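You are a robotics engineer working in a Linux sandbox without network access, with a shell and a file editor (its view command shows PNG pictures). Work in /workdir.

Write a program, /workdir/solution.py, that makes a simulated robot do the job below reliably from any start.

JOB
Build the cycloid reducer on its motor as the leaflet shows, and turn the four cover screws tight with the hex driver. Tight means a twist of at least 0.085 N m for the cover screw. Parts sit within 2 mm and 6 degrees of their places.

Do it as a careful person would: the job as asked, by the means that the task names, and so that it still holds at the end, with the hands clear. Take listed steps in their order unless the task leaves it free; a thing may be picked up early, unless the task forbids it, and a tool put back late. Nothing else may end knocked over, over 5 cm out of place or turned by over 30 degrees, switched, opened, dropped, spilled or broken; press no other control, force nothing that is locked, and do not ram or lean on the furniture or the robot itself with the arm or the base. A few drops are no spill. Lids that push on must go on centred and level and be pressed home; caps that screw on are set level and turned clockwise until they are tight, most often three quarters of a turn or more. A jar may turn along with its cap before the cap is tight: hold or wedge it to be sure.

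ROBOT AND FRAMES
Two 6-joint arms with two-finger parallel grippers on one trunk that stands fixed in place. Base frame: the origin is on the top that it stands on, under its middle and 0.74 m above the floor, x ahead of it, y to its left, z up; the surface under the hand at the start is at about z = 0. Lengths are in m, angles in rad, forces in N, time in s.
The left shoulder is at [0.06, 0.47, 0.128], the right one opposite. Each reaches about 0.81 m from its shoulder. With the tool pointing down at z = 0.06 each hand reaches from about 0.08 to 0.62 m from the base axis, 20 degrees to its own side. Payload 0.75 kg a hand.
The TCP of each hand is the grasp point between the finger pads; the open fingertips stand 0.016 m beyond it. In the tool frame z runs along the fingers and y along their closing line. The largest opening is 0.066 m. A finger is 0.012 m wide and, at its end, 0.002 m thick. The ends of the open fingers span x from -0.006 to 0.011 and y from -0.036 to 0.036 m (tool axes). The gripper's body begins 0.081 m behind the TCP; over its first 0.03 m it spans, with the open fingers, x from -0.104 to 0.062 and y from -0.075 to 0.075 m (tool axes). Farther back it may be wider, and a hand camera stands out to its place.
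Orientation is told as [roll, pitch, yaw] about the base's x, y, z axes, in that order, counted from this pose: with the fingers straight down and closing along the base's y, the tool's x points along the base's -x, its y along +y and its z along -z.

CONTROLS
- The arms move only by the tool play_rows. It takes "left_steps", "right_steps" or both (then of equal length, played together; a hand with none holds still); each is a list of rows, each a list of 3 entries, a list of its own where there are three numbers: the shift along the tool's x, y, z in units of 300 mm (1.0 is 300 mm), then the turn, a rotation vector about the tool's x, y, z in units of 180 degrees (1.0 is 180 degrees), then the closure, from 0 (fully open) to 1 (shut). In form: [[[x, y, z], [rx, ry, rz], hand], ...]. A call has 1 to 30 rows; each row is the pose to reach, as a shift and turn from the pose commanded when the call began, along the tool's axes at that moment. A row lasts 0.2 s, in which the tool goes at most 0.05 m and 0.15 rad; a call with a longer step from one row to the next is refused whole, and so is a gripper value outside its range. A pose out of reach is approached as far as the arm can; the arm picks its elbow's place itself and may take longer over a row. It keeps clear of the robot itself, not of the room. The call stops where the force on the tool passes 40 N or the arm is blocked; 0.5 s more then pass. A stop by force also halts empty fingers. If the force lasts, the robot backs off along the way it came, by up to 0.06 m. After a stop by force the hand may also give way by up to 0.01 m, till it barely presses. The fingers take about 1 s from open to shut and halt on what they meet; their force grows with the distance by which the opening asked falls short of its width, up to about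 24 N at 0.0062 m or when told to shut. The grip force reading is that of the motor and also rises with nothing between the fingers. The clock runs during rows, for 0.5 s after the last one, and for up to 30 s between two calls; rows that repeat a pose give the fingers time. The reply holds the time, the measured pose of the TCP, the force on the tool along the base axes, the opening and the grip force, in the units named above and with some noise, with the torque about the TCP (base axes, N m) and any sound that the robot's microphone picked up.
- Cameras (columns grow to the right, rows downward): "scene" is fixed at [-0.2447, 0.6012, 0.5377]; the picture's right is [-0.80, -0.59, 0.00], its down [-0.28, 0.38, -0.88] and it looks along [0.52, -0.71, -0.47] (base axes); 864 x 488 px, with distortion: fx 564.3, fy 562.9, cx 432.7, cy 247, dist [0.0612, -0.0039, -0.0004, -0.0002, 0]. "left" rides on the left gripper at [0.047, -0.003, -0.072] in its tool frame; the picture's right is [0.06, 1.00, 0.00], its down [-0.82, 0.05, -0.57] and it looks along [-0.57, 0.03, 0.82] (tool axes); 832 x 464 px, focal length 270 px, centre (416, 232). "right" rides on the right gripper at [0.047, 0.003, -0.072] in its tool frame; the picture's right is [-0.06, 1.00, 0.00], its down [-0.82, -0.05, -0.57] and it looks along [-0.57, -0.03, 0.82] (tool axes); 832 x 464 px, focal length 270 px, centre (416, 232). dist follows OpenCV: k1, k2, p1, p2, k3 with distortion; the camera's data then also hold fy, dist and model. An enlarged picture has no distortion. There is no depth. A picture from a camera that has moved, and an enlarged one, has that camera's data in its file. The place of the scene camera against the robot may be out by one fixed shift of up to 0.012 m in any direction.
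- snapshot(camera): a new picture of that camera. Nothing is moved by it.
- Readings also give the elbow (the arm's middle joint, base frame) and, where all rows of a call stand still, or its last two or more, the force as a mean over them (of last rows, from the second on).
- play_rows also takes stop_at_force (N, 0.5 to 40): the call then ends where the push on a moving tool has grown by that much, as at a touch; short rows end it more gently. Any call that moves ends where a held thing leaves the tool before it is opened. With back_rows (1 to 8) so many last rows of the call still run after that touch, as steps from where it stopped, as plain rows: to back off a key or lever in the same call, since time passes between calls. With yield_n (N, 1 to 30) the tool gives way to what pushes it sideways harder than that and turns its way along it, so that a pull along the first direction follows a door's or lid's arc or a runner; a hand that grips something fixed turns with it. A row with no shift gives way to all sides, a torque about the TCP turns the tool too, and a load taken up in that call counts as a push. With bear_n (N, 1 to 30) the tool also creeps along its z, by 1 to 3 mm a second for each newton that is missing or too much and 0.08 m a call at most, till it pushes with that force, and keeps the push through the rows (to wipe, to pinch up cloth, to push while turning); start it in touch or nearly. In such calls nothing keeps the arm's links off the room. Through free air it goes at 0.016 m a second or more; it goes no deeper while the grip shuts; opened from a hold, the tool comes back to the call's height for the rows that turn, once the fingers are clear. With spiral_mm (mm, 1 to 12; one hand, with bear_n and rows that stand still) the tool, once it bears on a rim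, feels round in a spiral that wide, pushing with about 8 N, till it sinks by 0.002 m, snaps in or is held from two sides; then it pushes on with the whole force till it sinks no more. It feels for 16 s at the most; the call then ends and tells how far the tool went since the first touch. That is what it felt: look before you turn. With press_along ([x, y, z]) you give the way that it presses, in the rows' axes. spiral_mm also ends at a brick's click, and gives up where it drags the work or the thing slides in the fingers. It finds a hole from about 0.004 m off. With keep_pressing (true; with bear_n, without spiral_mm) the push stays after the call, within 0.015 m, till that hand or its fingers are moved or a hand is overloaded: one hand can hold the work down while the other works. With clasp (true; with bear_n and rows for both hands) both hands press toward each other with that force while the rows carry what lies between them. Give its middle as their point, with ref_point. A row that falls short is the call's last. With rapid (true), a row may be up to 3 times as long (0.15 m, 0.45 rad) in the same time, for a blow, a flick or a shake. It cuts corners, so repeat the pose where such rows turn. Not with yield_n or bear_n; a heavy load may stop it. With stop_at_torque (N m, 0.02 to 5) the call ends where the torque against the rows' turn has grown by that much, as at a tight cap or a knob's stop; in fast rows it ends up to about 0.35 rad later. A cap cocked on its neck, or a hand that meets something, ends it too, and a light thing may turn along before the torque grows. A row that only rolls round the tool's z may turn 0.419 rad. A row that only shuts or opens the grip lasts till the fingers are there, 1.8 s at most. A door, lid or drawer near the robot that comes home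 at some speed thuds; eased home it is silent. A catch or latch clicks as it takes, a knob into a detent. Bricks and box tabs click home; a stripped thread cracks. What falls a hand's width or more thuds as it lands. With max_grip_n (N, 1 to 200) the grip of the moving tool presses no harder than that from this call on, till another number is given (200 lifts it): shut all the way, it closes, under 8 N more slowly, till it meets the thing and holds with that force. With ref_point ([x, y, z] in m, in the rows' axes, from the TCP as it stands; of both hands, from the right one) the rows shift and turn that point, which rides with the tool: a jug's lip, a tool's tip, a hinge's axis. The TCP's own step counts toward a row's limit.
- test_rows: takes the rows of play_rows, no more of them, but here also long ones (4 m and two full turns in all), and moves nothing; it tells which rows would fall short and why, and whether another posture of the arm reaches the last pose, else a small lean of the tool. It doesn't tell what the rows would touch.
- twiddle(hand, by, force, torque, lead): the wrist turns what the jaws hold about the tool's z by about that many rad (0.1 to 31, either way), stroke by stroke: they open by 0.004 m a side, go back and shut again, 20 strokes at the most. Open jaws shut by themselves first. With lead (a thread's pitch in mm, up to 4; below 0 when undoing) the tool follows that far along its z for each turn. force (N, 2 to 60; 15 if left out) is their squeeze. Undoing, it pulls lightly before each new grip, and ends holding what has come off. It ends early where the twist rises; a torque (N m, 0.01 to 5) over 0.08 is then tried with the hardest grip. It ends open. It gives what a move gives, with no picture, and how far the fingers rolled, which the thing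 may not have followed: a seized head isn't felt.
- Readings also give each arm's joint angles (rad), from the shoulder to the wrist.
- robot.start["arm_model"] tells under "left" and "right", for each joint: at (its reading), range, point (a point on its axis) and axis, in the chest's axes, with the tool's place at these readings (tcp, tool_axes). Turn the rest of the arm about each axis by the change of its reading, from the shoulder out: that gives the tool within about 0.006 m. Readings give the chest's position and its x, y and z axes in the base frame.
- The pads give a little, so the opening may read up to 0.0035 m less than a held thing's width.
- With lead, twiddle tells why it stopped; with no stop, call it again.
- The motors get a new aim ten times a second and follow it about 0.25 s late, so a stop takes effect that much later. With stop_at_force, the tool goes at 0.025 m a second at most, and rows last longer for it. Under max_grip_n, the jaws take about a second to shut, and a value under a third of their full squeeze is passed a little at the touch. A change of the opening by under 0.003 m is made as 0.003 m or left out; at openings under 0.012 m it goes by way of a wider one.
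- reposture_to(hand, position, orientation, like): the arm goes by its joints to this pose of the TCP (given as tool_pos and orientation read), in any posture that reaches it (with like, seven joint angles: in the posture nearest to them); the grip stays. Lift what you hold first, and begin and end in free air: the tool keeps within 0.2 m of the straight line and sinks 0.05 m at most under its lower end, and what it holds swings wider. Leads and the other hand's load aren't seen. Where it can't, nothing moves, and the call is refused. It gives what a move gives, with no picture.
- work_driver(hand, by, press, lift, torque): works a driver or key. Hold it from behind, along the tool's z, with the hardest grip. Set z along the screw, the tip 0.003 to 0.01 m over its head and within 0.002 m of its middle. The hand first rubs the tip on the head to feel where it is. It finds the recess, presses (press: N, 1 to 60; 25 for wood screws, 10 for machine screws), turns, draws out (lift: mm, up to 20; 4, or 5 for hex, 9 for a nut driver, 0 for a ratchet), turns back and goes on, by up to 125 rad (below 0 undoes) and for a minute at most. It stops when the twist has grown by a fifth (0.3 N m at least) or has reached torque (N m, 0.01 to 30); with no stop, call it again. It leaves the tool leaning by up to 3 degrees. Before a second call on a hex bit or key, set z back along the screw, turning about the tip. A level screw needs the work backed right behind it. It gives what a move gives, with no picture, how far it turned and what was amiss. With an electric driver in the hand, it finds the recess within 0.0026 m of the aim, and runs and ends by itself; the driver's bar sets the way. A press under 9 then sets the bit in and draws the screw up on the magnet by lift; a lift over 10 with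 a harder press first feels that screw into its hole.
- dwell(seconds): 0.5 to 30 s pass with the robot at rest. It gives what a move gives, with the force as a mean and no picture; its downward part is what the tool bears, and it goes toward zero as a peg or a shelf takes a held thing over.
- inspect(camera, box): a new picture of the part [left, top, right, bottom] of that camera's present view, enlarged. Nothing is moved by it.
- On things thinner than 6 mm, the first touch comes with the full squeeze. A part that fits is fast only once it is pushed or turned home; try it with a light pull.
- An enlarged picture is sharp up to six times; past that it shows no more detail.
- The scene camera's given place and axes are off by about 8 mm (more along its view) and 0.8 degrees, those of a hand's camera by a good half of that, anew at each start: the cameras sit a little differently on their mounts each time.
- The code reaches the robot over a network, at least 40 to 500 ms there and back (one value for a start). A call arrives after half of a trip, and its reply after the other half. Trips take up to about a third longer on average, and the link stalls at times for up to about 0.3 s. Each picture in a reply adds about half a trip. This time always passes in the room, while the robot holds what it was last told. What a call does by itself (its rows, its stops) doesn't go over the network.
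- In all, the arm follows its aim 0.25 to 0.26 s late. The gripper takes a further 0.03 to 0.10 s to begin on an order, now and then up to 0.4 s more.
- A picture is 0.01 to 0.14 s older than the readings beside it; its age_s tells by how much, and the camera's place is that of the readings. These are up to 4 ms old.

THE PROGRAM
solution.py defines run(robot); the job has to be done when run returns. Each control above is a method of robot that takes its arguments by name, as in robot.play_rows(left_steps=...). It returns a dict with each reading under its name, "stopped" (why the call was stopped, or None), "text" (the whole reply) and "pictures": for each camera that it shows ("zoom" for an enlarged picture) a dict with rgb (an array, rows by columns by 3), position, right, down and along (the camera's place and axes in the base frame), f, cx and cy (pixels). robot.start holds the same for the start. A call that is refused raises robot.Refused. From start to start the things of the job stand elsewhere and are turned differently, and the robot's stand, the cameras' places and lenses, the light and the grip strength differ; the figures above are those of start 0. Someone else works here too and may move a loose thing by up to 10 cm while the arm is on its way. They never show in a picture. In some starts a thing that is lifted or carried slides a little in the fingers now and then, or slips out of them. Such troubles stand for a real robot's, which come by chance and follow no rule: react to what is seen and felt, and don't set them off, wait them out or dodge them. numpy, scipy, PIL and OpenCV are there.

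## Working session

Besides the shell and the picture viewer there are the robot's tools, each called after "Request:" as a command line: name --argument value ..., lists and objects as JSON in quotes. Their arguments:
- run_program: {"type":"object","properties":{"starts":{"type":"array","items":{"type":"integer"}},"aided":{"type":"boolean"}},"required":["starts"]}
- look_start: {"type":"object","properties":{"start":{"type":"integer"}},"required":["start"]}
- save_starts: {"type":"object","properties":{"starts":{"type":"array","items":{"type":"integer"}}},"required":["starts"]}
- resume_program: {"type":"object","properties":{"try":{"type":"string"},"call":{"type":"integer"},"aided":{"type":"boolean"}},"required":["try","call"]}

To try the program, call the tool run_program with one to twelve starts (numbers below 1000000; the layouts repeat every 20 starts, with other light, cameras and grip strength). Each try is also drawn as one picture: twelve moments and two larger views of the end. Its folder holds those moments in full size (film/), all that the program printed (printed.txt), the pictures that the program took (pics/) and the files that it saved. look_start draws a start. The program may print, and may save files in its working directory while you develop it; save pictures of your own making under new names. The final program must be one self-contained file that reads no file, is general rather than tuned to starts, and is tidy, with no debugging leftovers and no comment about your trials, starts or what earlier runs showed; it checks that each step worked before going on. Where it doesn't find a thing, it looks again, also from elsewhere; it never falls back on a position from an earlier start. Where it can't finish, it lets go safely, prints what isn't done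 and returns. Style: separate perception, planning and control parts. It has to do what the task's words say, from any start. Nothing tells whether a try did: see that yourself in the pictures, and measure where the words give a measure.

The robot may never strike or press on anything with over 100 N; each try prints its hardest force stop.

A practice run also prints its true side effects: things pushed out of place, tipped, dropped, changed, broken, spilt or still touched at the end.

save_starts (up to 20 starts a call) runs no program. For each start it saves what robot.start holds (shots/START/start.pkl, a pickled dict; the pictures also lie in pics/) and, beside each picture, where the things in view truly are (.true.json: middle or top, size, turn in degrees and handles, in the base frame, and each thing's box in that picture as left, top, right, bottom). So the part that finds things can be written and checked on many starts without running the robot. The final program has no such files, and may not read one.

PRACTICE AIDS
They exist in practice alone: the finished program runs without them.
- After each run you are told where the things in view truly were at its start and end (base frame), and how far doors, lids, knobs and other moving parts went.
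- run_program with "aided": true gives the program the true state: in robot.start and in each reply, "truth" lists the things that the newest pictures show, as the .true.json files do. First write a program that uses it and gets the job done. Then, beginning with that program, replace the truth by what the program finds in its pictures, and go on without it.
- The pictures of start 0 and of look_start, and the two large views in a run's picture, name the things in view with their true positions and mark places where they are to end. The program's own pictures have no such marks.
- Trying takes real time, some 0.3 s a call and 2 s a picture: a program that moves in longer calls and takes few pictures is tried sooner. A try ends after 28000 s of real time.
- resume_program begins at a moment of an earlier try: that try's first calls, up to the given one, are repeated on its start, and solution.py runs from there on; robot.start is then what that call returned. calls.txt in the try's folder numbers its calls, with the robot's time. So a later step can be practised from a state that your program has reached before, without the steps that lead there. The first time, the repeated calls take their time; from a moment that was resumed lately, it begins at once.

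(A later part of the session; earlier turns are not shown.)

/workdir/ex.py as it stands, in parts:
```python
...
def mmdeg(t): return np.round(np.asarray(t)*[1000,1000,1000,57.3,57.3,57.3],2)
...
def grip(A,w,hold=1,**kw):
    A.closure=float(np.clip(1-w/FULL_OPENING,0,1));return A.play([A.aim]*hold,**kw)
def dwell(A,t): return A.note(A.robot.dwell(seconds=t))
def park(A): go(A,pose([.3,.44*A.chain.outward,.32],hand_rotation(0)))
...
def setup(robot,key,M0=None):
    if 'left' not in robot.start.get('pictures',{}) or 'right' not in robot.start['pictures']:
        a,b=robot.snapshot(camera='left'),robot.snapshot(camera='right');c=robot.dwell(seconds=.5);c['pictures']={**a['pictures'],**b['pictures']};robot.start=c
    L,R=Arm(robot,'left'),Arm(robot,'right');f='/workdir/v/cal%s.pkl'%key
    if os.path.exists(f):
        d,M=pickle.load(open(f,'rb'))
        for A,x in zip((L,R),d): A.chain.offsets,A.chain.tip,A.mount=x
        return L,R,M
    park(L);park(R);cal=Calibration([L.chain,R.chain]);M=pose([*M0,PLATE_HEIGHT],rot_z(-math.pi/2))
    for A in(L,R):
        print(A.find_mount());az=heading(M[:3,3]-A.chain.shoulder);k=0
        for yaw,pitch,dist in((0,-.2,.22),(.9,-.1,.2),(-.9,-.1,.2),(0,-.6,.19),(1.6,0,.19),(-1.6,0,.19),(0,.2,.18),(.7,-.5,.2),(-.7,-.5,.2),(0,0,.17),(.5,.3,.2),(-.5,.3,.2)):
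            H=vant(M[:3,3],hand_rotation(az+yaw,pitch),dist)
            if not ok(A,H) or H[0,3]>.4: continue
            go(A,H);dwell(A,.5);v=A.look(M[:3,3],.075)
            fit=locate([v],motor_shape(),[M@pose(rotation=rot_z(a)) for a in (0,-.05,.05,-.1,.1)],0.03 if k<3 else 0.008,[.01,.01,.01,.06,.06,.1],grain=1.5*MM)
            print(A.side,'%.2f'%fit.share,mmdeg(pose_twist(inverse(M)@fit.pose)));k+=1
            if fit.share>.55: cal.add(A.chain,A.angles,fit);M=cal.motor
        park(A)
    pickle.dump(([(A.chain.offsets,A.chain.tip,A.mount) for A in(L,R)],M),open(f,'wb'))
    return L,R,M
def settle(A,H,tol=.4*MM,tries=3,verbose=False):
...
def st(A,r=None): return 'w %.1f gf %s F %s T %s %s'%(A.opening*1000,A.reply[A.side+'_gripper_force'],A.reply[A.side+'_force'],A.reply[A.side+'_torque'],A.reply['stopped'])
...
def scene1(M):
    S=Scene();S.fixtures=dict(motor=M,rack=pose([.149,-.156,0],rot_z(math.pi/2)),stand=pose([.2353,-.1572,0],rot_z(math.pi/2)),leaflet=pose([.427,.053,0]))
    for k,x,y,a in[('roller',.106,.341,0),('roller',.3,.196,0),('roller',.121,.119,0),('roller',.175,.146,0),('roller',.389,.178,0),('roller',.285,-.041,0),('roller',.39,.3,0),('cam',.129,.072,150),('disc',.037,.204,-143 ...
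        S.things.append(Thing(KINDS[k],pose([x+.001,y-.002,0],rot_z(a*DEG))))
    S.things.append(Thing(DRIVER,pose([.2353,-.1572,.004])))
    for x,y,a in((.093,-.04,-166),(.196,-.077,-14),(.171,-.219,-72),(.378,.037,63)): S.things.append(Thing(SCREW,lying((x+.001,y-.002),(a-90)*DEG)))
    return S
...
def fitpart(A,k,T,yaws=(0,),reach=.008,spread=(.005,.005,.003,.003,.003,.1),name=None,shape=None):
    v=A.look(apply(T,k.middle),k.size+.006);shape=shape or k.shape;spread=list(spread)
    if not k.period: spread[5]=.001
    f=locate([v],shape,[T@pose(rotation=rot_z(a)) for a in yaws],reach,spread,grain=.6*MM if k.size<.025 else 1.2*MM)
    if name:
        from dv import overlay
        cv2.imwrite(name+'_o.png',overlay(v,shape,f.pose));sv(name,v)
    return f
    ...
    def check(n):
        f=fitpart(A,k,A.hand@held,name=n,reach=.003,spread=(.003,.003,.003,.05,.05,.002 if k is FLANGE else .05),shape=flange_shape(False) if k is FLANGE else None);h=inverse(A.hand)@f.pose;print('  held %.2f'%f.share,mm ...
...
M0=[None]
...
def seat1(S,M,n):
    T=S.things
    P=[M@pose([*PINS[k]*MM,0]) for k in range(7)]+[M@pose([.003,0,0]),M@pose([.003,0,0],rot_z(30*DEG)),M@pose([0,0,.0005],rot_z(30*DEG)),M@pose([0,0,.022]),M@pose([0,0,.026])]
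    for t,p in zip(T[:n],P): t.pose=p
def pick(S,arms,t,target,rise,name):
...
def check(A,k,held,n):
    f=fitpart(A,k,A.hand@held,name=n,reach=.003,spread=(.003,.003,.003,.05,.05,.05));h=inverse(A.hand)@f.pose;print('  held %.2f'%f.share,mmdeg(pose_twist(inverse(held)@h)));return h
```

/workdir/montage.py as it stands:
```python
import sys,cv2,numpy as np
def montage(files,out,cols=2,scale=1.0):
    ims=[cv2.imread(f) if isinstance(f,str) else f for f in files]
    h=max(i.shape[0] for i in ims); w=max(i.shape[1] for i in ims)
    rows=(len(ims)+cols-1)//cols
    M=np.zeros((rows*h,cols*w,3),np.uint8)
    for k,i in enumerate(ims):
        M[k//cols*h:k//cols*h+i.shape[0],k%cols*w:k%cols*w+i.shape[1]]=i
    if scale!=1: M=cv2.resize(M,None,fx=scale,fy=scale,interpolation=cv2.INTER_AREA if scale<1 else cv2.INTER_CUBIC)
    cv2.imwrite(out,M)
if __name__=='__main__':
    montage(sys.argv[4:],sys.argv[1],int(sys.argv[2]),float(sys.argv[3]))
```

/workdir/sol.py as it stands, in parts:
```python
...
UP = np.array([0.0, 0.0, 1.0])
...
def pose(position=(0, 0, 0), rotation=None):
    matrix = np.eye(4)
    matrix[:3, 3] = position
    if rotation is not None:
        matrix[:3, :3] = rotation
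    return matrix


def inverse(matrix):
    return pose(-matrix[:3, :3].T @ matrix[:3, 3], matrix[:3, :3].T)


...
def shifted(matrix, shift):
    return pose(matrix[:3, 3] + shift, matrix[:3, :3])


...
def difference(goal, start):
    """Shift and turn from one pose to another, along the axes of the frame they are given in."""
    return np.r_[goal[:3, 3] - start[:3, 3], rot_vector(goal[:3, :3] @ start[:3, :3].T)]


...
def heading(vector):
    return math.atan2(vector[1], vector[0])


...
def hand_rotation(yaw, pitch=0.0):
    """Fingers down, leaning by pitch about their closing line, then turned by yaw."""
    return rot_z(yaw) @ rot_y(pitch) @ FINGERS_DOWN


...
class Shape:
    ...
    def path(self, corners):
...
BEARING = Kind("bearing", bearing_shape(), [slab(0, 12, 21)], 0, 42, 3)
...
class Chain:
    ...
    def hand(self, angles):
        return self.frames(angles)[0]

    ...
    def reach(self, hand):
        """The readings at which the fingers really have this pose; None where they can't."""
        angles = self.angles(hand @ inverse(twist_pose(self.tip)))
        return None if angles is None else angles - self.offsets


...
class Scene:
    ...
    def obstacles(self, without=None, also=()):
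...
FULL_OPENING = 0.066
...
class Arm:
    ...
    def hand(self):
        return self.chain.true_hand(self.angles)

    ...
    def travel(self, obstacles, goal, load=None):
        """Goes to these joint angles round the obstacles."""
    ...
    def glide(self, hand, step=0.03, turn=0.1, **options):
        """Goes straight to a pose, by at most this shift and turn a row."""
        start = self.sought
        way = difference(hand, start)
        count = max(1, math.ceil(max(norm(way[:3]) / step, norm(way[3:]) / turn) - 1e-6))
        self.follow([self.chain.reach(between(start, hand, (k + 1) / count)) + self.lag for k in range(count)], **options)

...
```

```bash
cd /workdir && python3 - <<'E'
s=open('ex.py').read()
s=s.replace("b['pictures'].update(a['pictures']);robot.start=b","c=robot.dwell(seconds=.5);c['pictures']={**a['pictures'],**b['pictures']};robot.start=c")
open('ex.py','w').write(s)
E
```

```text
(no output)
```

Request:
resume_program --try "019_start1" --call 256

```text
start 1: the program ran to its end; ended at 334 s after 28 calls; force stops 0; side effects: cy bearing is still touched; picture: runs/021_start1/film.png
truly, at the start (base frame, m): ring roller middle [0.106, 0.341, 0.008], turned -65.0 degrees; ring roller middle [0.3, 0.196, 0.008], turned 143.0 degrees; ring roller middle [0.121, 0.119, 0.008], turned 72.0 degrees; ring roller middle [0.175, 0.146, 0.008], turned -127.0 degrees; ring roller middle [0.389, 0.178, 0.008], turned 81.0 degrees; ring roller middle [0.285, -0.041, 0.008], turned -165.0 degrees; ring roller middle [0.39, 0.3, 0.008], turned 36.0 degrees; eccentric cam middle [0.129, 0.072, 0.009], turned 150.0 degrees; cycloid disc middle [0.037, 0.204, 0.009], turned -173.0 degrees; output flange middle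 [0.221, 0.356, 0.025], turned 56.0 degrees; output bearing middle [0.353, -0.18, 0.006], turned 85.0 degrees; reducer cover middle [0.37, -0.313, 0.01], turned -113.0 degrees; cover screw middle [0.093, -0.04, 0.004], turned -166.0 degrees; cover screw middle [0.196, -0.077, 0.004], turned -14.0 degrees; cover screw middle [0.171, -0.219, 0.004], turned -72.0 degrees; cover screw middle [0.378, 0.037, 0.004], turned 63.0 degrees
truly, at the end (base frame, m): ring roller middle [0.27, 0.026, 0.068], turned -15.0 degrees; ring roller middle [0.305, 0.042, 0.068], turned 129.0 degrees; ring roller middle [0.313, 0.08, 0.068], turned 97.0 degrees; ring roller middle [0.289, 0.109, 0.068], turned -112.0 degrees; ring roller middle [0.251, 0.109, 0.068], turned 63.0 degrees; ring roller middle [0.227, 0.079, 0.068], turned -166.0 degrees; ring roller middle [0.236, 0.042, 0.068], turned -9.0 degrees; cycloid disc middle [0.27, 0.067, 0.069], turned -150.0 degrees; output flange middle [0.27, 0.07, 0.086], turned 31.0 degrees; output bearing middle [0.27, 0.071, 0.11], turned 116.0 degrees; reducer cover middle [0.37, -0.313, 0.01], turned -113.0 degrees; cover screw middle [0.093, -0.04, 0.004], turned -166.0 degrees; cover screw middle [0.196, -0.077, 0.004], turned -14.0 degrees; cover screw middle [0.378, 0.037, 0.004], turned 63.0 degrees; leaflet middle [0.519, 0.064, 0.133], turned -91.0 degrees
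bearing right cost 0.26 pitch -12
  seen 0.79 [-1.37  0.51 -1.78 -0.03  0.12  0.  ]
  near 0.80 [-0.39  0.13  0.54 -0.04  0.11  0.  ]
  at [ 1.05  2.    1.73  0.36  0.06 -0.09]
  shut [ 0.94  1.91  1.43  0.36  0.06 -0.09] w 40.5 gf 32.3 F [1.6, 1.6, 7.7] T [-0.39, 0.16, -0.04] None
  held 0.81 [-0.85  0.89  0.11 -0.08 -0.14  0.  ]
  held 0.80 [ 0.01 -0.   -0.01  0.04 -0.02  0.  ]
over [ 0.28 -0.98 28.74 -0.49 -0.05 -0.05]
over [ 0.06 -0.14 28.05 -0.89  0.28 -0.18]
down [ 0.1   0.74 26.8  -0.19  0.1  -0.2 ] w 40.5 gf 32.7 F [6.5, 18.5, 5.5] T [-0.33, 0.01, -0.01] None
6 [-0.09  1.32 24.65  0.54 -0.04 -0.2 ] w 40.5 gf 32.3 F [4.9, 11.8, 8.9] T [-0.37, 0.07, 0.05] None 328.1
  held 0.79 [ 0.01  0.04  0.18  0.49 -0.31  0.  ]
12 [ 0.09  1.75 22.68  2.11 -0.44 -0.13] w 40.5 gf 32.9 F [1.0, 1.5, 12.5] T [-0.42, 0.11, -0.01] None 330.9
  held 0.78 [-0.47 -0.3   0.24 -2.    3.2  -0.  ]
18 [ 0.23  2.45 20.44  0.05  0.89 -0.06] w 40.5 gf 32.2 F [-0.2, 0.1, 20.2] T [-0.43, 0.13, -0.05] None 333.6
  held 0.73 [-1.21 -0.76  1.14 -3.54  5.58 -0.  ]
```

```bash
cd /workdir && python3 montage.py v/m.png 2 0.8 runs/021_start1/bearing_c_o.png runs/021_start1/b6_o.png runs/021_start1/b12_o.png runs/021_start1/b18_o.png
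```

```text
(no output)
```

View /workdir/v/m.png

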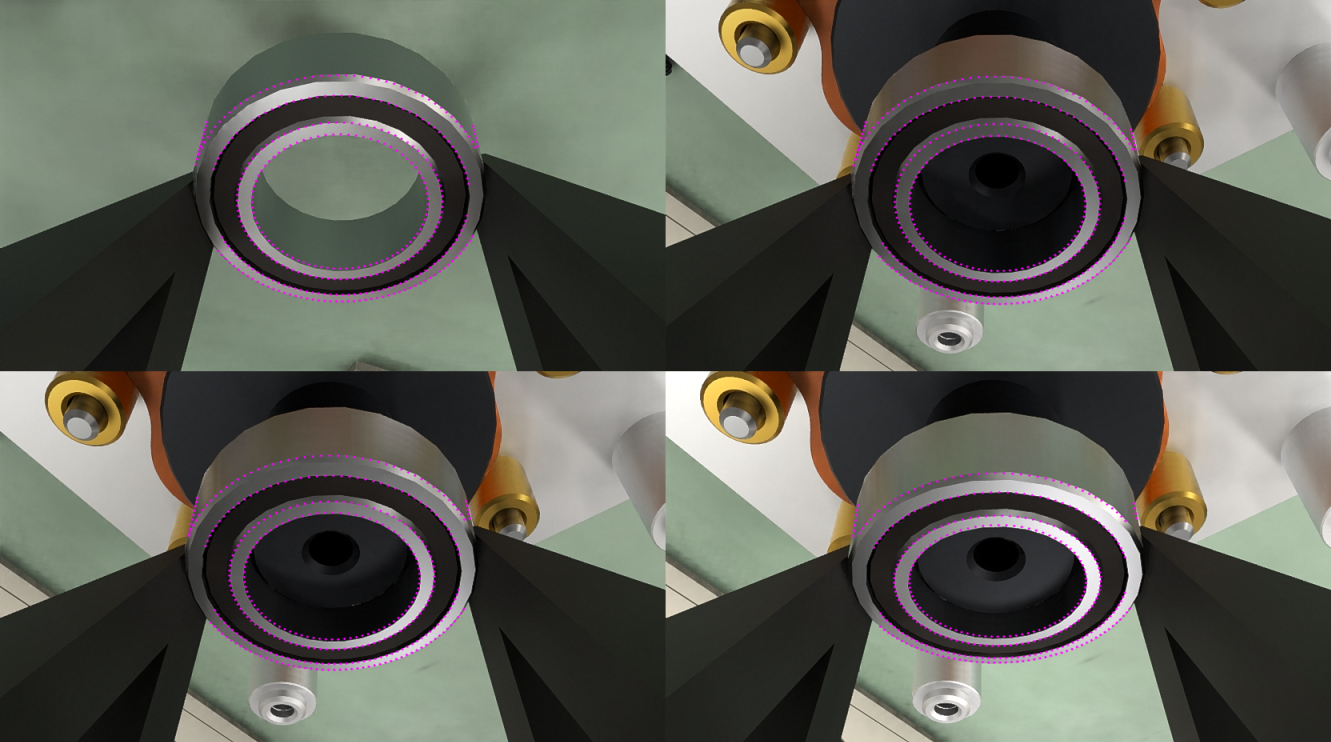

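```bash
cd /workdir && tail -28 runs/021_start1/calls.txt | tr '\n' ';'
cat > solution.py <<'E'
import sys
sys.path.insert(0,'/workdir')
from ex import *
def run(robot):
    L,R,M=setup(robot,1,(.27,.07));S=scene1(M);M0[0]=M;T=S.things;seat1(S,M,10)
    L.closure=1-L.opening/FULL_OPENING
    t=T[10];k=t.kind
    A,held,target=pick(S,(L,R),t,M@pose([0,0,.022]),.059,'bearing')
    at=lambda z:shifted(target,z*UP)@inverse(held)
    err=lambda:mmdeg(difference(A.hand@held,target))
    A.settle(at(.034));print('over',err())
    A.lag=A.lag+(A.chain.reach(at(.034))-A.angles);A.settle(at(.034));print('over',err())
    A.glide(at(.022),.0025);print('down',err(),st(A))
    held=check(A,k,held,'b0');print(err())
    A.grip(.056);print('open',err(),st(A));dwell(A,1)
    for z in (0,.012,.024):
        f=fitpart(A,k,shifted(target,z*UP),name='o%d'%(z*1000),reach=.003,spread=(.001,.001,.006,.05,.05,.05));print(z,f.share,mmdeg(difference(f.pose,target)))
E
```

```text
257 297.7 s snapshot;258 297.8 s snapshot;259 298.9 s dwell;260 299.9 s reposture_to;261 303.3 s play_rows;262 304.1 s play_rows;263 304.9 s reposture_to;264 307.6 s play_rows;265 307.7 s inspect;266 308.8 s play_rows;267 308.9 s inspect;268 310.0 s play_rows;269 312.4 s play_rows;270 313.7 s play_rows;271 315.2 s play_rows;272 316.2 s play_rows;273 316.2 s inspect;274 319.3 s play_rows;275 319.4 s inspect;276 322.0 s play_rows;277 324.4 s play_rows;278 325.6 s play_rows;279 328.1 s play_rows;280 328.2 s inspect;281 330.9 s play_rows;282 330.9 s inspect;283 333.6 s play_rows;284 333.7 s inspect;
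```

Request:
resume_program --try "019_start1" --call 256

```text
start 1: the program ran to its end; ended at 329 s after 28 calls; force stops 0; side effects: none; picture: runs/022_start1/film.png
truly, at the start (base frame, m): ring roller middle [0.106, 0.341, 0.008], turned -65.0 degrees; ring roller middle [0.3, 0.196, 0.008], turned 143.0 degrees; ring roller middle [0.121, 0.119, 0.008], turned 72.0 degrees; ring roller middle [0.175, 0.146, 0.008], turned -127.0 degrees; ring roller middle [0.389, 0.178, 0.008], turned 81.0 degrees; ring roller middle [0.285, -0.041, 0.008], turned -165.0 degrees; ring roller middle [0.39, 0.3, 0.008], turned 36.0 degrees; eccentric cam middle [0.129, 0.072, 0.009], turned 150.0 degrees; cycloid disc middle [0.037, 0.204, 0.009], turned -173.0 degrees; output flange middle [0.221, 0.356, 0.025], turned 56.0 degrees; output bearing middle [0.353, -0.18, 0.006], turned 85.0 degrees; reducer cover middle [0.37, -0.313, 0.01], turned -113.0 degrees; cover screw middle [0.093, -0.04, 0.004], turned -166.0 degrees; cover screw middle [0.196, -0.077, 0.004], turned -14.0 degrees; cover screw middle [0.171, -0.219, 0.004], turned -72.0 degrees; cover screw middle [0.378, 0.037, 0.004], turned 63.0 degrees
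truly, at the end (base frame, m): ring roller middle [0.27, 0.026, 0.068], turned -15.0 degrees; ring roller middle [0.305, 0.042, 0.068], turned 129.0 degrees; ring roller middle [0.313, 0.08, 0.068], turned 97.0 degrees; ring roller middle [0.289, 0.109, 0.068], turned -112.0 degrees; ring roller middle [0.251, 0.109, 0.068], turned 63.0 degrees; ring roller middle [0.227, 0.079, 0.068], turned -166.0 degrees; ring roller middle [0.236, 0.042, 0.068], turned -9.0 degrees; cycloid disc middle [0.27, 0.067, 0.069], turned -150.0 degrees; output flange middle [0.27, 0.07, 0.086], turned 30.0 degrees; output bearing middle [0.27, 0.071, 0.111], turned 115.0 degrees; reducer cover middle [0.37, -0.313, 0.01], turned -113.0 degrees; cover screw middle [0.093, -0.04, 0.004], turned -166.0 degrees; cover screw middle [0.196, -0.077, 0.004], turned -14.0 degrees; cover screw middle [0.378, 0.037, 0.004], turned 63.0 degrees; leaflet middle [0.519, 0.064, 0.133], turned -91.0 degrees
bearing right cost 0.26 pitch -12
  seen 0.79 [-1.4   0.78 -1.81 -0.04  0.13  0.  ]
  near 0.79 [-0.32 -0.27  0.42 -0.05  0.09  0.  ]
  at [ 0.34  1.55  2.1   0.34 -0.23 -0.23]
  shut [ 0.13  1.24  1.    0.23 -0.02 -0.17] w 40.5 gf 32.3 F [-0.7, -0.8, 7.2] T [-0.28, 0.07, -0.04] None
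  held 0.79 [-0.61  0.81  0.1   0.09 -0.14  0.  ]
  held 0.78 [-0.01 -0.03  0.01 -0.   -0.05  0.  ]
over [-0.06 -1.48 30.37 -0.13  0.15 -0.15]
over [ 0.88  0.29 33.3  -0.26 -0.17 -0.14]
down [ 0.31  1.02 22.59 -0.1  -0.14 -0.04] w 40.5 gf 32.7 F [2.0, 4.6, 8.8] T [-0.32, -0.06, -0.02] None
  held 0.77 [-0.09 -0.06  0.02 -0.48  0.85 -0.  ]
[ 0.27  0.92 22.61 -0.93  0.37 -0.05]
open [-0.62  1.21 20.49 -0.94  0.57 -0.  ] w 55.4 gf 0.1 F [1.1, 2.0, 3.4] T [-0.27, 0.01, -0.03] None
0 0.1425339366515837 [ 1.96  1.63  0.88 -3.23  0.76 -0.01]
0.012 0.19457013574660634 [ 1.46  2.03 13.91  0.54  1.94 -0.  ]
0.024 0.7918552036199095 [ 0.05  0.9  22.89 -0.99  0.44  0.  ]
```

```bash
cd /workdir && ls runs/002* runs/003* runs/004* runs/012* | head -120 | tr '\n' ' '; ls v | tr '\n' ' '
```

```text
runs/002_start1: calls.txt film film.png leaf_a.png leaf_all.png leaf_b.png leaf_c.png leaf_d.png leaf_e.png motor.png pics printed.txt solution.py  runs/003_start1: calls.txt film film.png pics printed.txt solution.py  runs/004_start1: bearing0.pkl bearing0.png bearing0_full.pkl bearing0_full.png bearing1.pkl bearing1.png bearing1_full.pkl bearing1_full.png calls.txt cam0.pkl cam0.png cam0_full.pkl cam0_full.png cam1.pkl cam1.png cam1_full.pkl cam1_full.png cover0.pkl cover0.png cover0_full.pkl cover0_full.png cover1.pkl cover1.png cover1_full.pkl cover1_full.png disc0.pkl disc0.png disc0_full.pkl disc0_full.png disc1.pkl disc1.png disc1_full.pkl disc1_full.png film film.png flange0.pkl flange0.png flange0_full.pkl flange0_full.png flange1.pkl flange1.png flange1_full.pkl flange1_full.png motor0.pkl motor0.png motor0_full.pkl motor0_full.png motor1.pkl motor1.png motor1_full.pkl motor1_full.png motor2.pkl motor2.png motor2_full.pkl motor2_full.png motor3.pkl motor3.png motor3_full.pkl motor3_full.png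 motor4.pkl motor4.png motor4_full.pkl motor4_full.png pics printed.txt roller0.pkl roller0.png roller0_full.pkl roller0_full.png roller1.pkl roller1.png roller1_full.pkl roller1_full.png screw0.pkl screw0.png screw0_full.pkl screw0_full.png screw1.pkl screw1.png screw1_full.pkl screw1_full.png solution.py  runs/012_start1: bearing0.pkl bearing0.png bearing1.pkl bearing1.png calls.txt cover0.pkl cover0.png cover1.pkl cover1.png cover2.pkl cover2.png cover3.pkl a.png b.png c.png cal.pkl cal1.pkl fing.pkl fit_bearing.png fit_cam.png fit_cover.png fit_disc.png fit_flange.png fit_pole.png fit_roller.png fit_stand.png fsets.pkl gm.pkl gm2.pkl guard.pkl m.png m1.png m2.png motors.pkl offs.pkl sv0.pkl sv1.pkl sv10.pkl sv11.pkl sv12.pkl sv13.pkl sv14.pkl sv15.pkl sv16.pkl sv17.pkl sv18.pkl sv19.pkl sv2.pkl sv3.pkl sv4.pkl sv5.pkl sv6.pkl sv7.pkl sv8.pkl sv9.pkl svc0.pkl svc1.pkl svc10.pkl svc11.pkl svc12.pkl svc13.pkl svc14.pkl svc15.pkl svc16.pkl svc17.pkl svc18.pkl svc19.pkl svc2.pkl svc3.pkl svc4.pkl svc5.pkl svc6.pkl svc7.pkl svc8.pkl svc9.pkl 
```

View /workdir/runs/014_start1/leaf0.png

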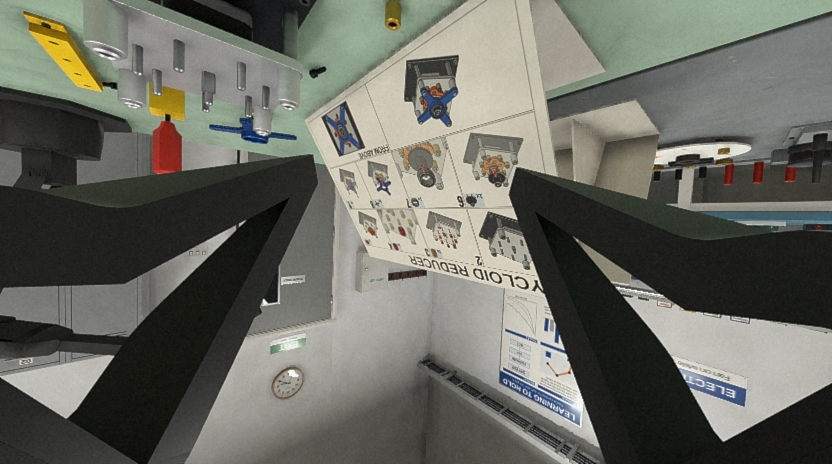

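View /workdir/runs/002_start1/leaf_all.png

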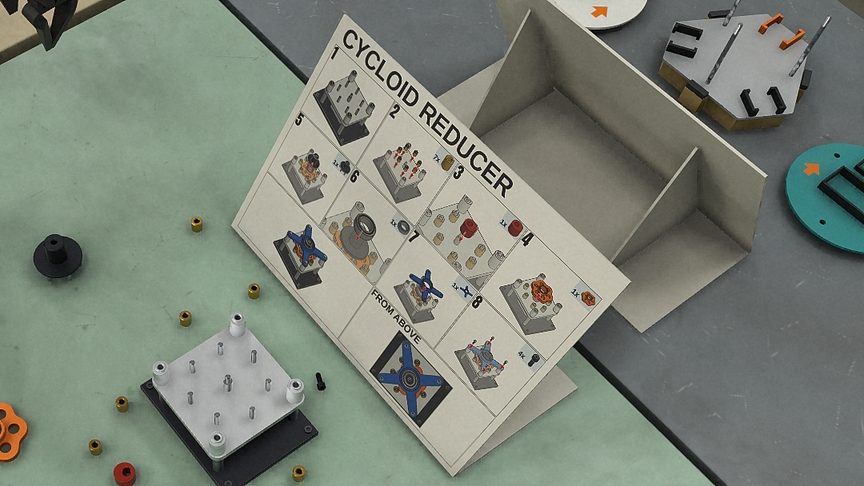

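```bash
cd /workdir && python3 montage.py v/m.png 2 0.9 runs/002_start1/leaf_b.png runs/002_start1/leaf_c.png runs/002_start1/leaf_d.png runs/002_start1/leaf_e.png
```

```text
(no output)
```

View /workdir/v/m.png

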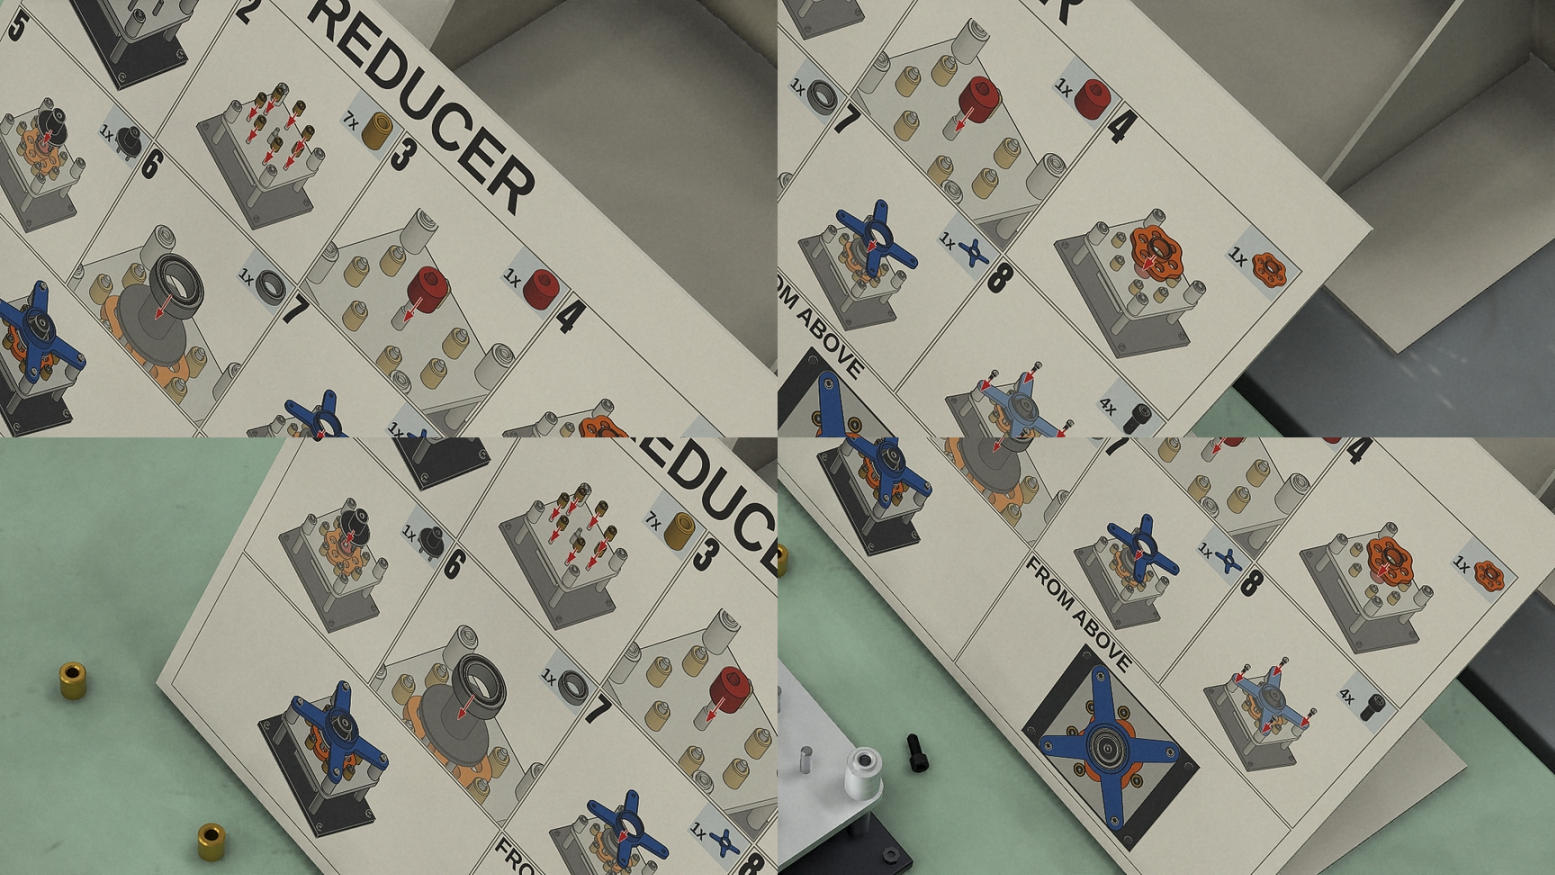

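```bash
cd /workdir && ls runs/012_start1 | tr '\n' ' '; python3 montage.py v/m.png 2 0.9 runs/012_start1/flange0.png runs/012_start1/flange1.png runs/012_start1/cover0.png runs/012_start1/cover1.png runs/019_start1/cover_d.png runs/019_start1/flange_a.png
python3 - <<'E'
import cv2
im=cv2.imread('/workdir/runs/002_start1/leaf_d.png');im2=cv2.imread('/workdir/runs/002_start1/leaf_e.png')
a=cv2.resize(im[250:440,270:470],None,fx=4,fy=4,interpolation=cv2.INTER_CUBIC);b=cv2.resize(im[190:380,400:600],None,fx=4,fy=4,interpolation=cv2.INTER_CUBIC)
cv2.imwrite('/workdir/v/m2.png',cv2.hconcat([a,b]))
E
```

```text
bearing0.pkl bearing0.png bearing1.pkl bearing1.png calls.txt cover0.pkl cover0.png cover1.pkl cover1.png cover2.pkl cover2.png cover3.pkl cover3.png cover4.pkl cover4.png cover5.pkl cover5.png cover6.pkl cover6.png disc0.pkl disc0.png disc1.pkl disc1.png disc2.pkl disc2.png disc3.pkl disc3.png disc4.pkl disc4.png film film.png flange0.pkl flange0.png flange1.pkl flange1.png flange2.pkl flange2.png flange3.pkl flange3.png flange4.pkl flange4.png pics printed.txt roller0.pkl roller0.png roller1.pkl roller1.png solution.py truth.pkl 
```

View /workdir/v/m.png

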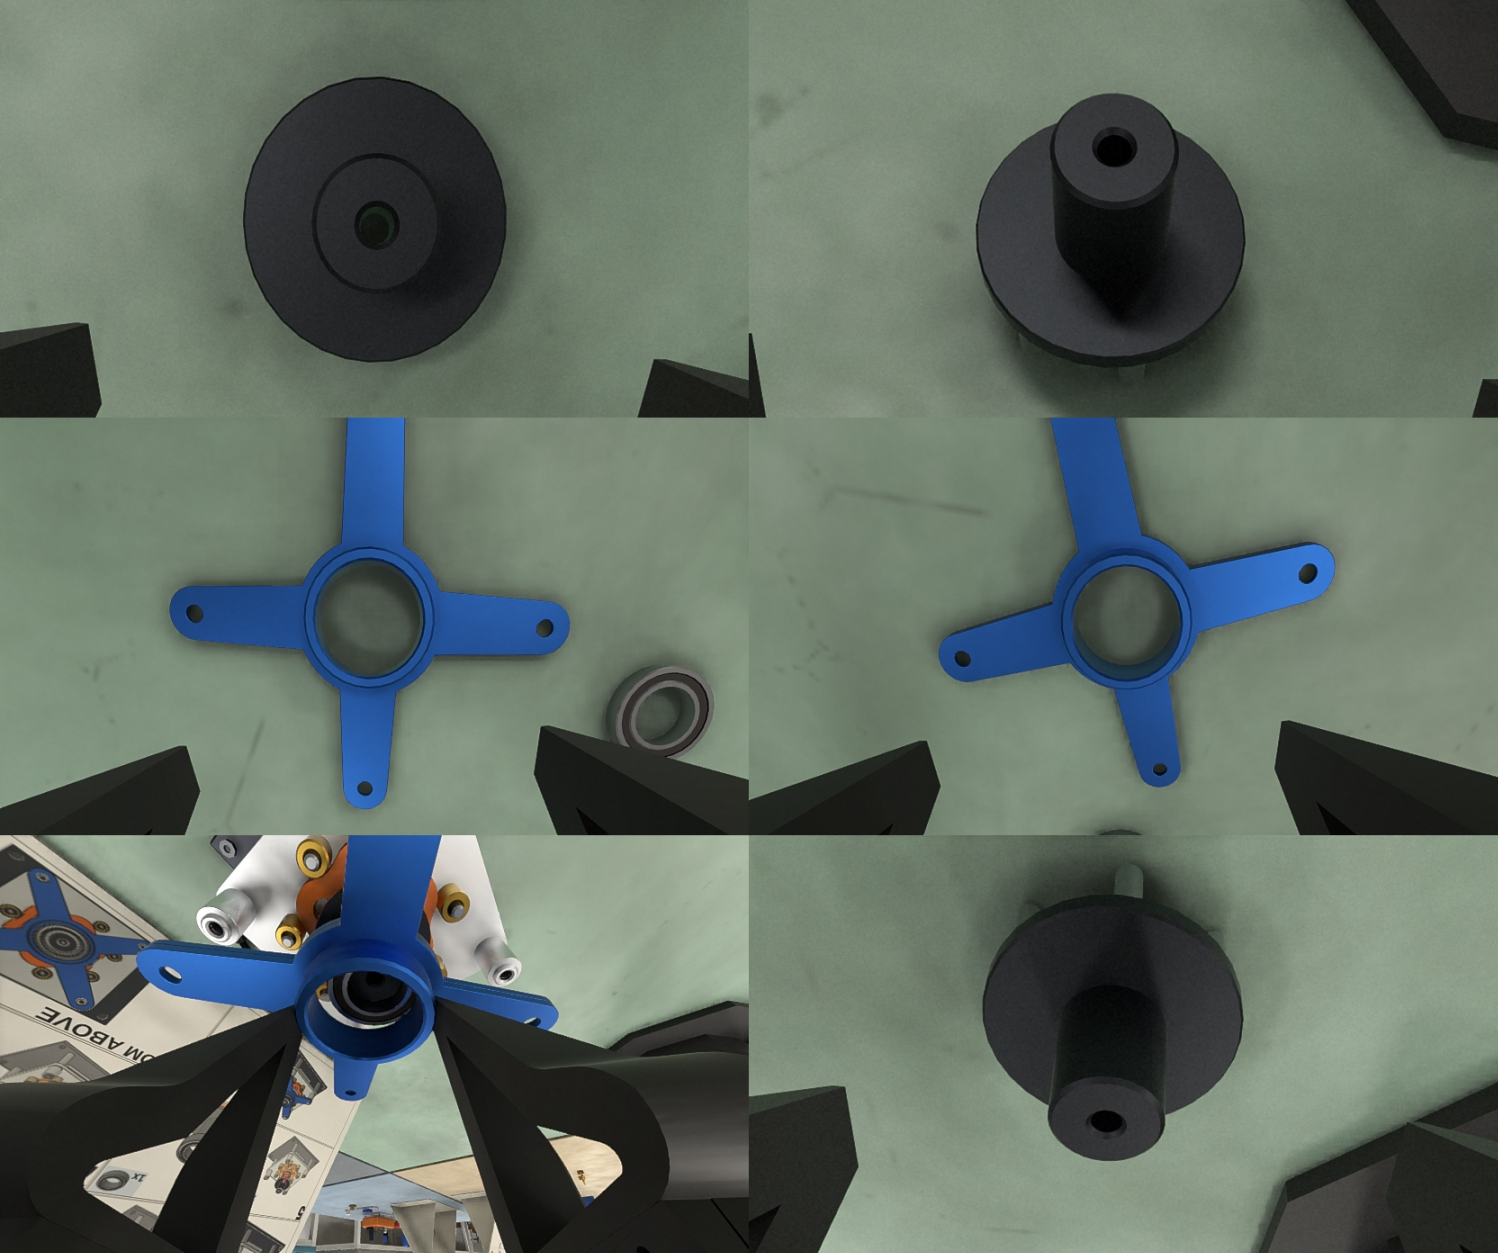

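View /workdir/v/m2.png

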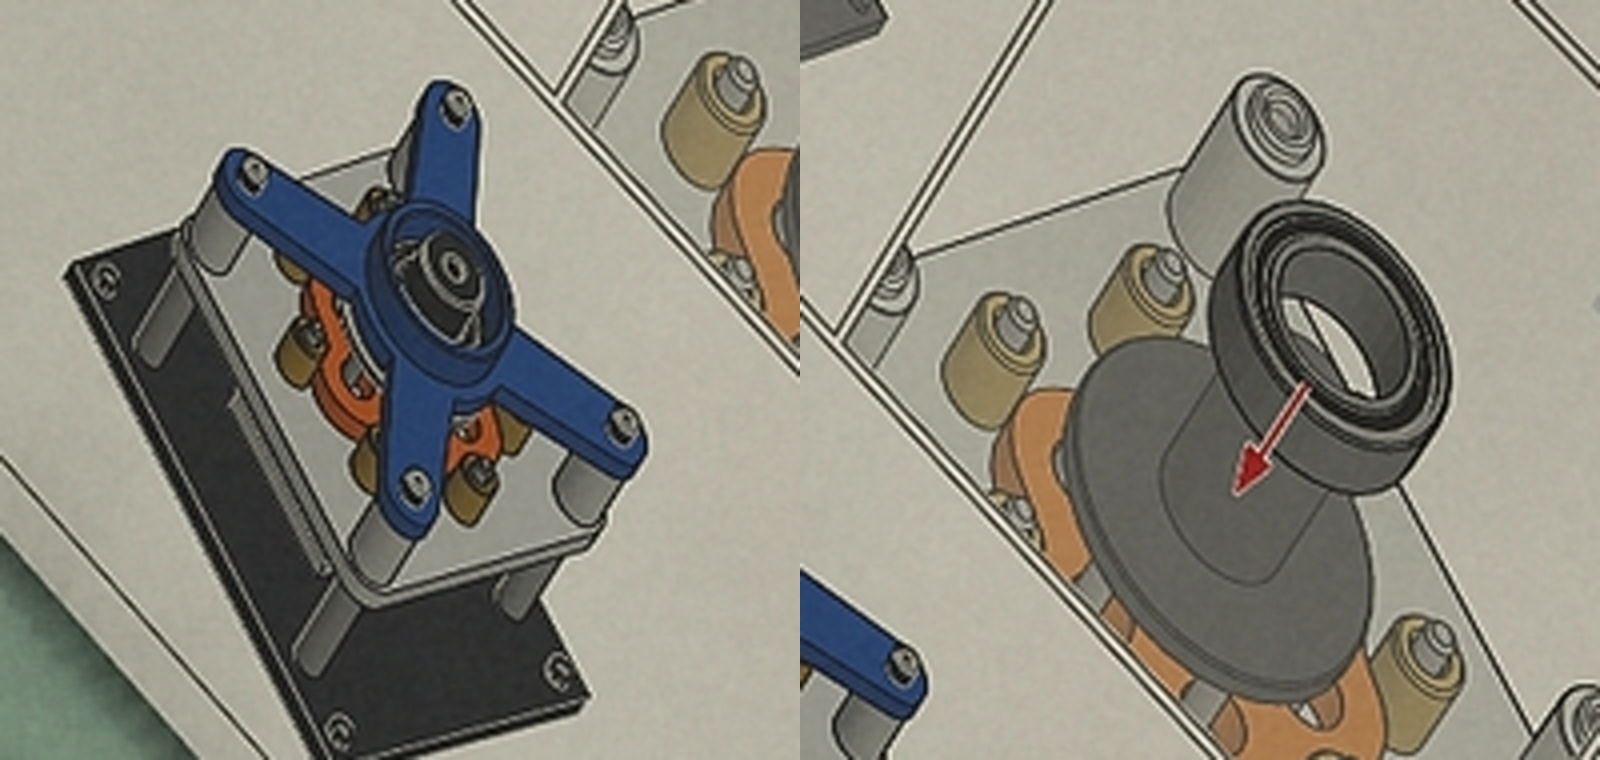

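```bash
cd /workdir && tail -3 runs/022_start1/calls.txt | tr '\n' ';'
cat > solution.py <<'E'
import sys
sys.path.insert(0,'/workdir')
from ex import *
def run(robot):
    L,R,M=setup(robot,1,(.27,.07));S=scene1(M);M0[0]=M;T=S.things;seat1(S,M,11)
    R.closure=1-R.opening/FULL_OPENING;R.glide(shifted(R.hand,.05*UP));park(R)
    t=T[10];k=t.kind;target=t.pose;t.pose=shifted(target,.023*UP)
    A=L;az=heading(M[:3,3]-A.chain.shoulder)
    H=lambda z:pose(target[:3,3]+(z+.012)*UP-hand_rotation(az)@[.0037,0,.017],hand_rotation(az))
    A.travel(S.obstacles(),A.chain.reach(H(.06)));A.grip(.031)
    def see(n):
        f=fitpart(A,k,t.pose,name=n,reach=.003,spread=(.001,.001,.006,.05,.05,.05));print('   bearing %.2f'%f.share,mmdeg(difference(f.pose,target)));t.pose=f.pose
    see('a');A.settle(H(.028));z=.028
    for i in range(14):
        z-=.004;A.glide(H(z),.002);e=difference(A.hand,H(0));print('%.0f'%(z*1000),mmdeg(e),st(A));t.pose=shifted(t.pose,UP*min(0,target[2,3]+e[2]-t.pose[2,3]));see('p%d'%i)
        if A.reply['stopped']: break
E
```

```text
282 329.0 s inspect;283 329.1 s inspect;284 329.3 s inspect;
```

Request:
resume_program --try "022_start1" --call 284

```text
start 1: the program ran to its end; ended at 358 s after 38 calls; force stops 1, the hardest at 45 N; side effects: cy bearing is still touched; picture: runs/023_start1/film.png
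truly, at the start (base frame, m): ring roller middle [0.106, 0.341, 0.008], turned -65.0 degrees; ring roller middle [0.3, 0.196, 0.008], turned 143.0 degrees; ring roller middle [0.121, 0.119, 0.008], turned 72.0 degrees; ring roller middle [0.175, 0.146, 0.008], turned -127.0 degrees; ring roller middle [0.389, 0.178, 0.008], turned 81.0 degrees; ring roller middle [0.285, -0.041, 0.008], turned -165.0 degrees; ring roller middle [0.39, 0.3, 0.008], turned 36.0 degrees; eccentric cam middle [0.129, 0.072, 0.009], turned 150.0 degrees; cycloid disc middle [0.037, 0.204, 0.009], turned -173.0 degrees; output flange middle [0.221, 0.356, 0.025], turned 56.0 degrees; output bearing middle [0.353, -0.18, 0.006], turned 85.0 degrees; reducer cover middle [0.37, -0.313, 0.01], turned -113.0 degrees; cover screw middle [0.093, -0.04, 0.004], turned -166.0 degrees; cover screw middle [0.196, -0.077, 0.004], turned -14.0 degrees; cover screw middle [0.171, -0.219, 0.004], turned -72.0 degrees; cover screw middle [0.378, 0.037, 0.004], turned 63.0 degrees
truly, at the end (base frame, m): ring roller middle [0.27, 0.026, 0.068], turned -15.0 degrees; ring roller middle [0.305, 0.042, 0.068], turned 129.0 degrees; ring roller middle [0.313, 0.08, 0.068], turned 97.0 degrees; ring roller middle [0.289, 0.109, 0.068], turned -112.0 degrees; ring roller middle [0.251, 0.109, 0.068], turned 63.0 degrees; ring roller middle [0.227, 0.079, 0.068], turned -166.0 degrees; ring roller middle [0.236, 0.042, 0.068], turned -9.0 degrees; cycloid disc middle [0.27, 0.067, 0.069], turned -150.0 degrees; output flange middle [0.27, 0.07, 0.086], turned 30.0 degrees; output bearing middle [0.27, 0.069, 0.088], turned 115.0 degrees; reducer cover middle [0.37, -0.313, 0.01], turned -113.0 degrees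; cover screw middle [0.093, -0.04, 0.004], turned -166.0 degrees; cover screw middle [0.196, -0.077, 0.004], turned -14.0 degrees; cover screw middle [0.171, -0.219, 0.004], turned -72.0 degrees; cover screw middle [0.378, 0.037, 0.004], turned 63.0 degrees; stubby hex driver middle [0.235, -0.155, 0.067], turned -90.0 degrees
bearing 0.78 [ 0.07  0.78 23.08 -0.2   1.37 -0.  ]
20 [ 0.58 -0.79 22.8  -0.25  0.03  0.43] w 30.6 gf 0.1 F [1.8, -3.5, 11.9] T [0.37, 0.13, -0.02] None
   bearing 0.84 [ 0.33  0.44 22.73  0.44  0.44 -0.01]
16 [ 0.88 -1.09 21.92 -0.51 -0.09  0.37] w 30.6 gf 0.1 F [1.5, -2.6, 14.9] T [0.43, 0.21, -0.01] None
   bearing 0.83 [ 0.59  0.13 21.86  0.65  0.74 -0.01]
12 [ 0.77 -1.08 20.95 -0.83 -0.36  0.38] w 30.6 gf 0.1 F [1.0, -3.7, 18.2] T [0.39, 0.17, -0.01] None
   bearing 0.80 [ 0.57 -0.01 20.87  0.38  0.72 -0.  ]
8 [ 0.47 -1.07 19.68 -1.14 -0.51  0.27] w 30.6 gf 0.1 F [0.7, -0.9, 20.0] T [0.43, 0.14, 0.02] None
   bearing 0.82 [ 0.3  -0.12 19.55  0.25  0.82 -0.  ]
4 [ 0.27 -1.17 17.48 -1.19 -0.53  0.27] w 30.6 gf 0.1 F [-0.3, 0.4, 19.1] T [0.45, 0.19, -0.01] None
   bearing 0.82 [ 0.11 -0.22 17.34  0.31  0.77 -0.  ]
0 [ 0.57 -1.17 13.59 -1.29 -0.58  0.27] w 30.6 gf 0.1 F [-0.8, 1.6, 20.2] T [0.45, 0.22, -0.03] None
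   bearing 0.77 [ 0.49 -0.29 13.31  0.09  0.47 -0.  ]
-4 [ 0.47 -1.36 10.58 -1.19 -0.54  0.28] w 30.6 gf 0.0 F [-1.9, 3.7, 21.1] T [0.5, 0.2, -0.01] None
   bearing 0.72 [ 0.37 -0.52 10.25 -0.16  0.56 -0.  ]
-8 [ 0.68 -1.26  5.88 -1.13 -0.39  0.34] w 30.6 gf 0.1 F [-1.6, 4.3, 20.2] T [0.43, 0.21, 0.02] None
   bearing 0.66 [ 0.46 -0.39  5.63 -0.22  0.86 -0.  ]
-12 [ 0.78 -1.55  1.08 -1.13 -0.39  0.35] w 30.6 gf 0.1 F [-1.5, 1.7, 20.9] T [0.48, 0.22, 0.01] None
   bearing 0.54 [ 0.85 -0.93  1.89 -1.71 -0.72  0.02]
-16 [ 0.68 -1.55 -0.21 -1.24 -0.43  0.41] w 30.6 gf 0.1 F [-1.6, 1.8, 27.1] T [0.62, 0.14, 0.07] None
   bearing 0.47 [ 0.93 -1.56  1.27 -4.76 -1.53  0.01]
-20 [ 0.68 -1.55 -0.19 -1.45 -0.66  0.64] w 30.6 gf 0.1 F [-3.7, 5.7, 31.1] T [0.73, 0.11, 0.1] None
   bearing 0.46 [ 0.91 -1.66  1.28 -5.12 -1.43 -0.  ]
-24 [ 0.68 -1.64 -0.18 -1.55 -0.7   0.81] w 30.6 gf 0.2 F [-3.3, 6.7, 38.1] T [0.84, 0.08, 0.15] None
   bearing 0.51 [ 0.52 -0.87 -0.66 -0.56  0.43 -0.03]
   TEXT ['stops so far: 1, the hardest at 45 N', 'stopped in row 2 (left hand): the force on the tool passed its limit at 45 N (the readings are from after the stop); the commanded pose is now the measured one'] err [ 0.42  1.91 -2.7   0.59  0.12 -0.16] [274.6  69.  110.4]
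-28 [ 0.68 -1.64 -0.07 -1.65 -0.75  0.98] w 30.6 gf 0.1 F [0.5, 0.5, -0.3] T [-0.06, -0.02, 0.0] stopped in row 2 (left hand): the force on the tool passed its limit at 45 N (the readings are from after the stop); the commanded pose is now the measured one
   bearing 0.52 [ 0.21 -0.77 -0.72 -0.09  1.64 -0.04]
```

```bash
cd /workdir
tail -2 runs/023_start1/calls.txt | tr '\n' ';'
cat > solution.py <<'E'
import sys
sys.path.insert(0,'/workdir')
from ex import *
def run(robot):
    L,R,M=setup(robot,1,(.27,.07));S=scene1(M);M0[0]=M;T=S.things;seat1(S,M,11)
    L.closure=1-L.opening/FULL_OPENING;L.glide(shifted(L.hand,.06*UP));park(L)
    t=T[11];k=t.kind
    A,held,target=pick(S,(L,R),t,M@pose([0,0,.026]),.055,'cover')
    at=lambda z:shifted(target,z*UP)@inverse(held)
    err=lambda:mmdeg(difference(A.hand@held,target))
    A.settle(at(.034));print('over',err())
    A.lag=A.lag+(A.chain.reach(at(.034))-A.angles);A.settle(at(.034));print('over',err());z=.03
    for i in range(12):
        z-=.004;A.glide(at(z),.002);print('%.0f'%(z*1000),err(),st(A))
        if A.reply['stopped']: break
    held=check(A,k,held,'c');print(err())
    e=difference(A.hand,A.sought);A.glide(shifted(A.sought,e[2]*UP));A.grip(.062);A.glide(shifted(A.sought,.05*UP))
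    f=fitpart(A,k,target,name='e',reach=.002,spread=(.001,.001,.005,.02,.02,.05));print('  end %.2f'%f.share,mmdeg(difference(f.pose,target)))
    park(A)
E
```

```text
321 357.6 s play_rows;322 357.6 s inspect;
```

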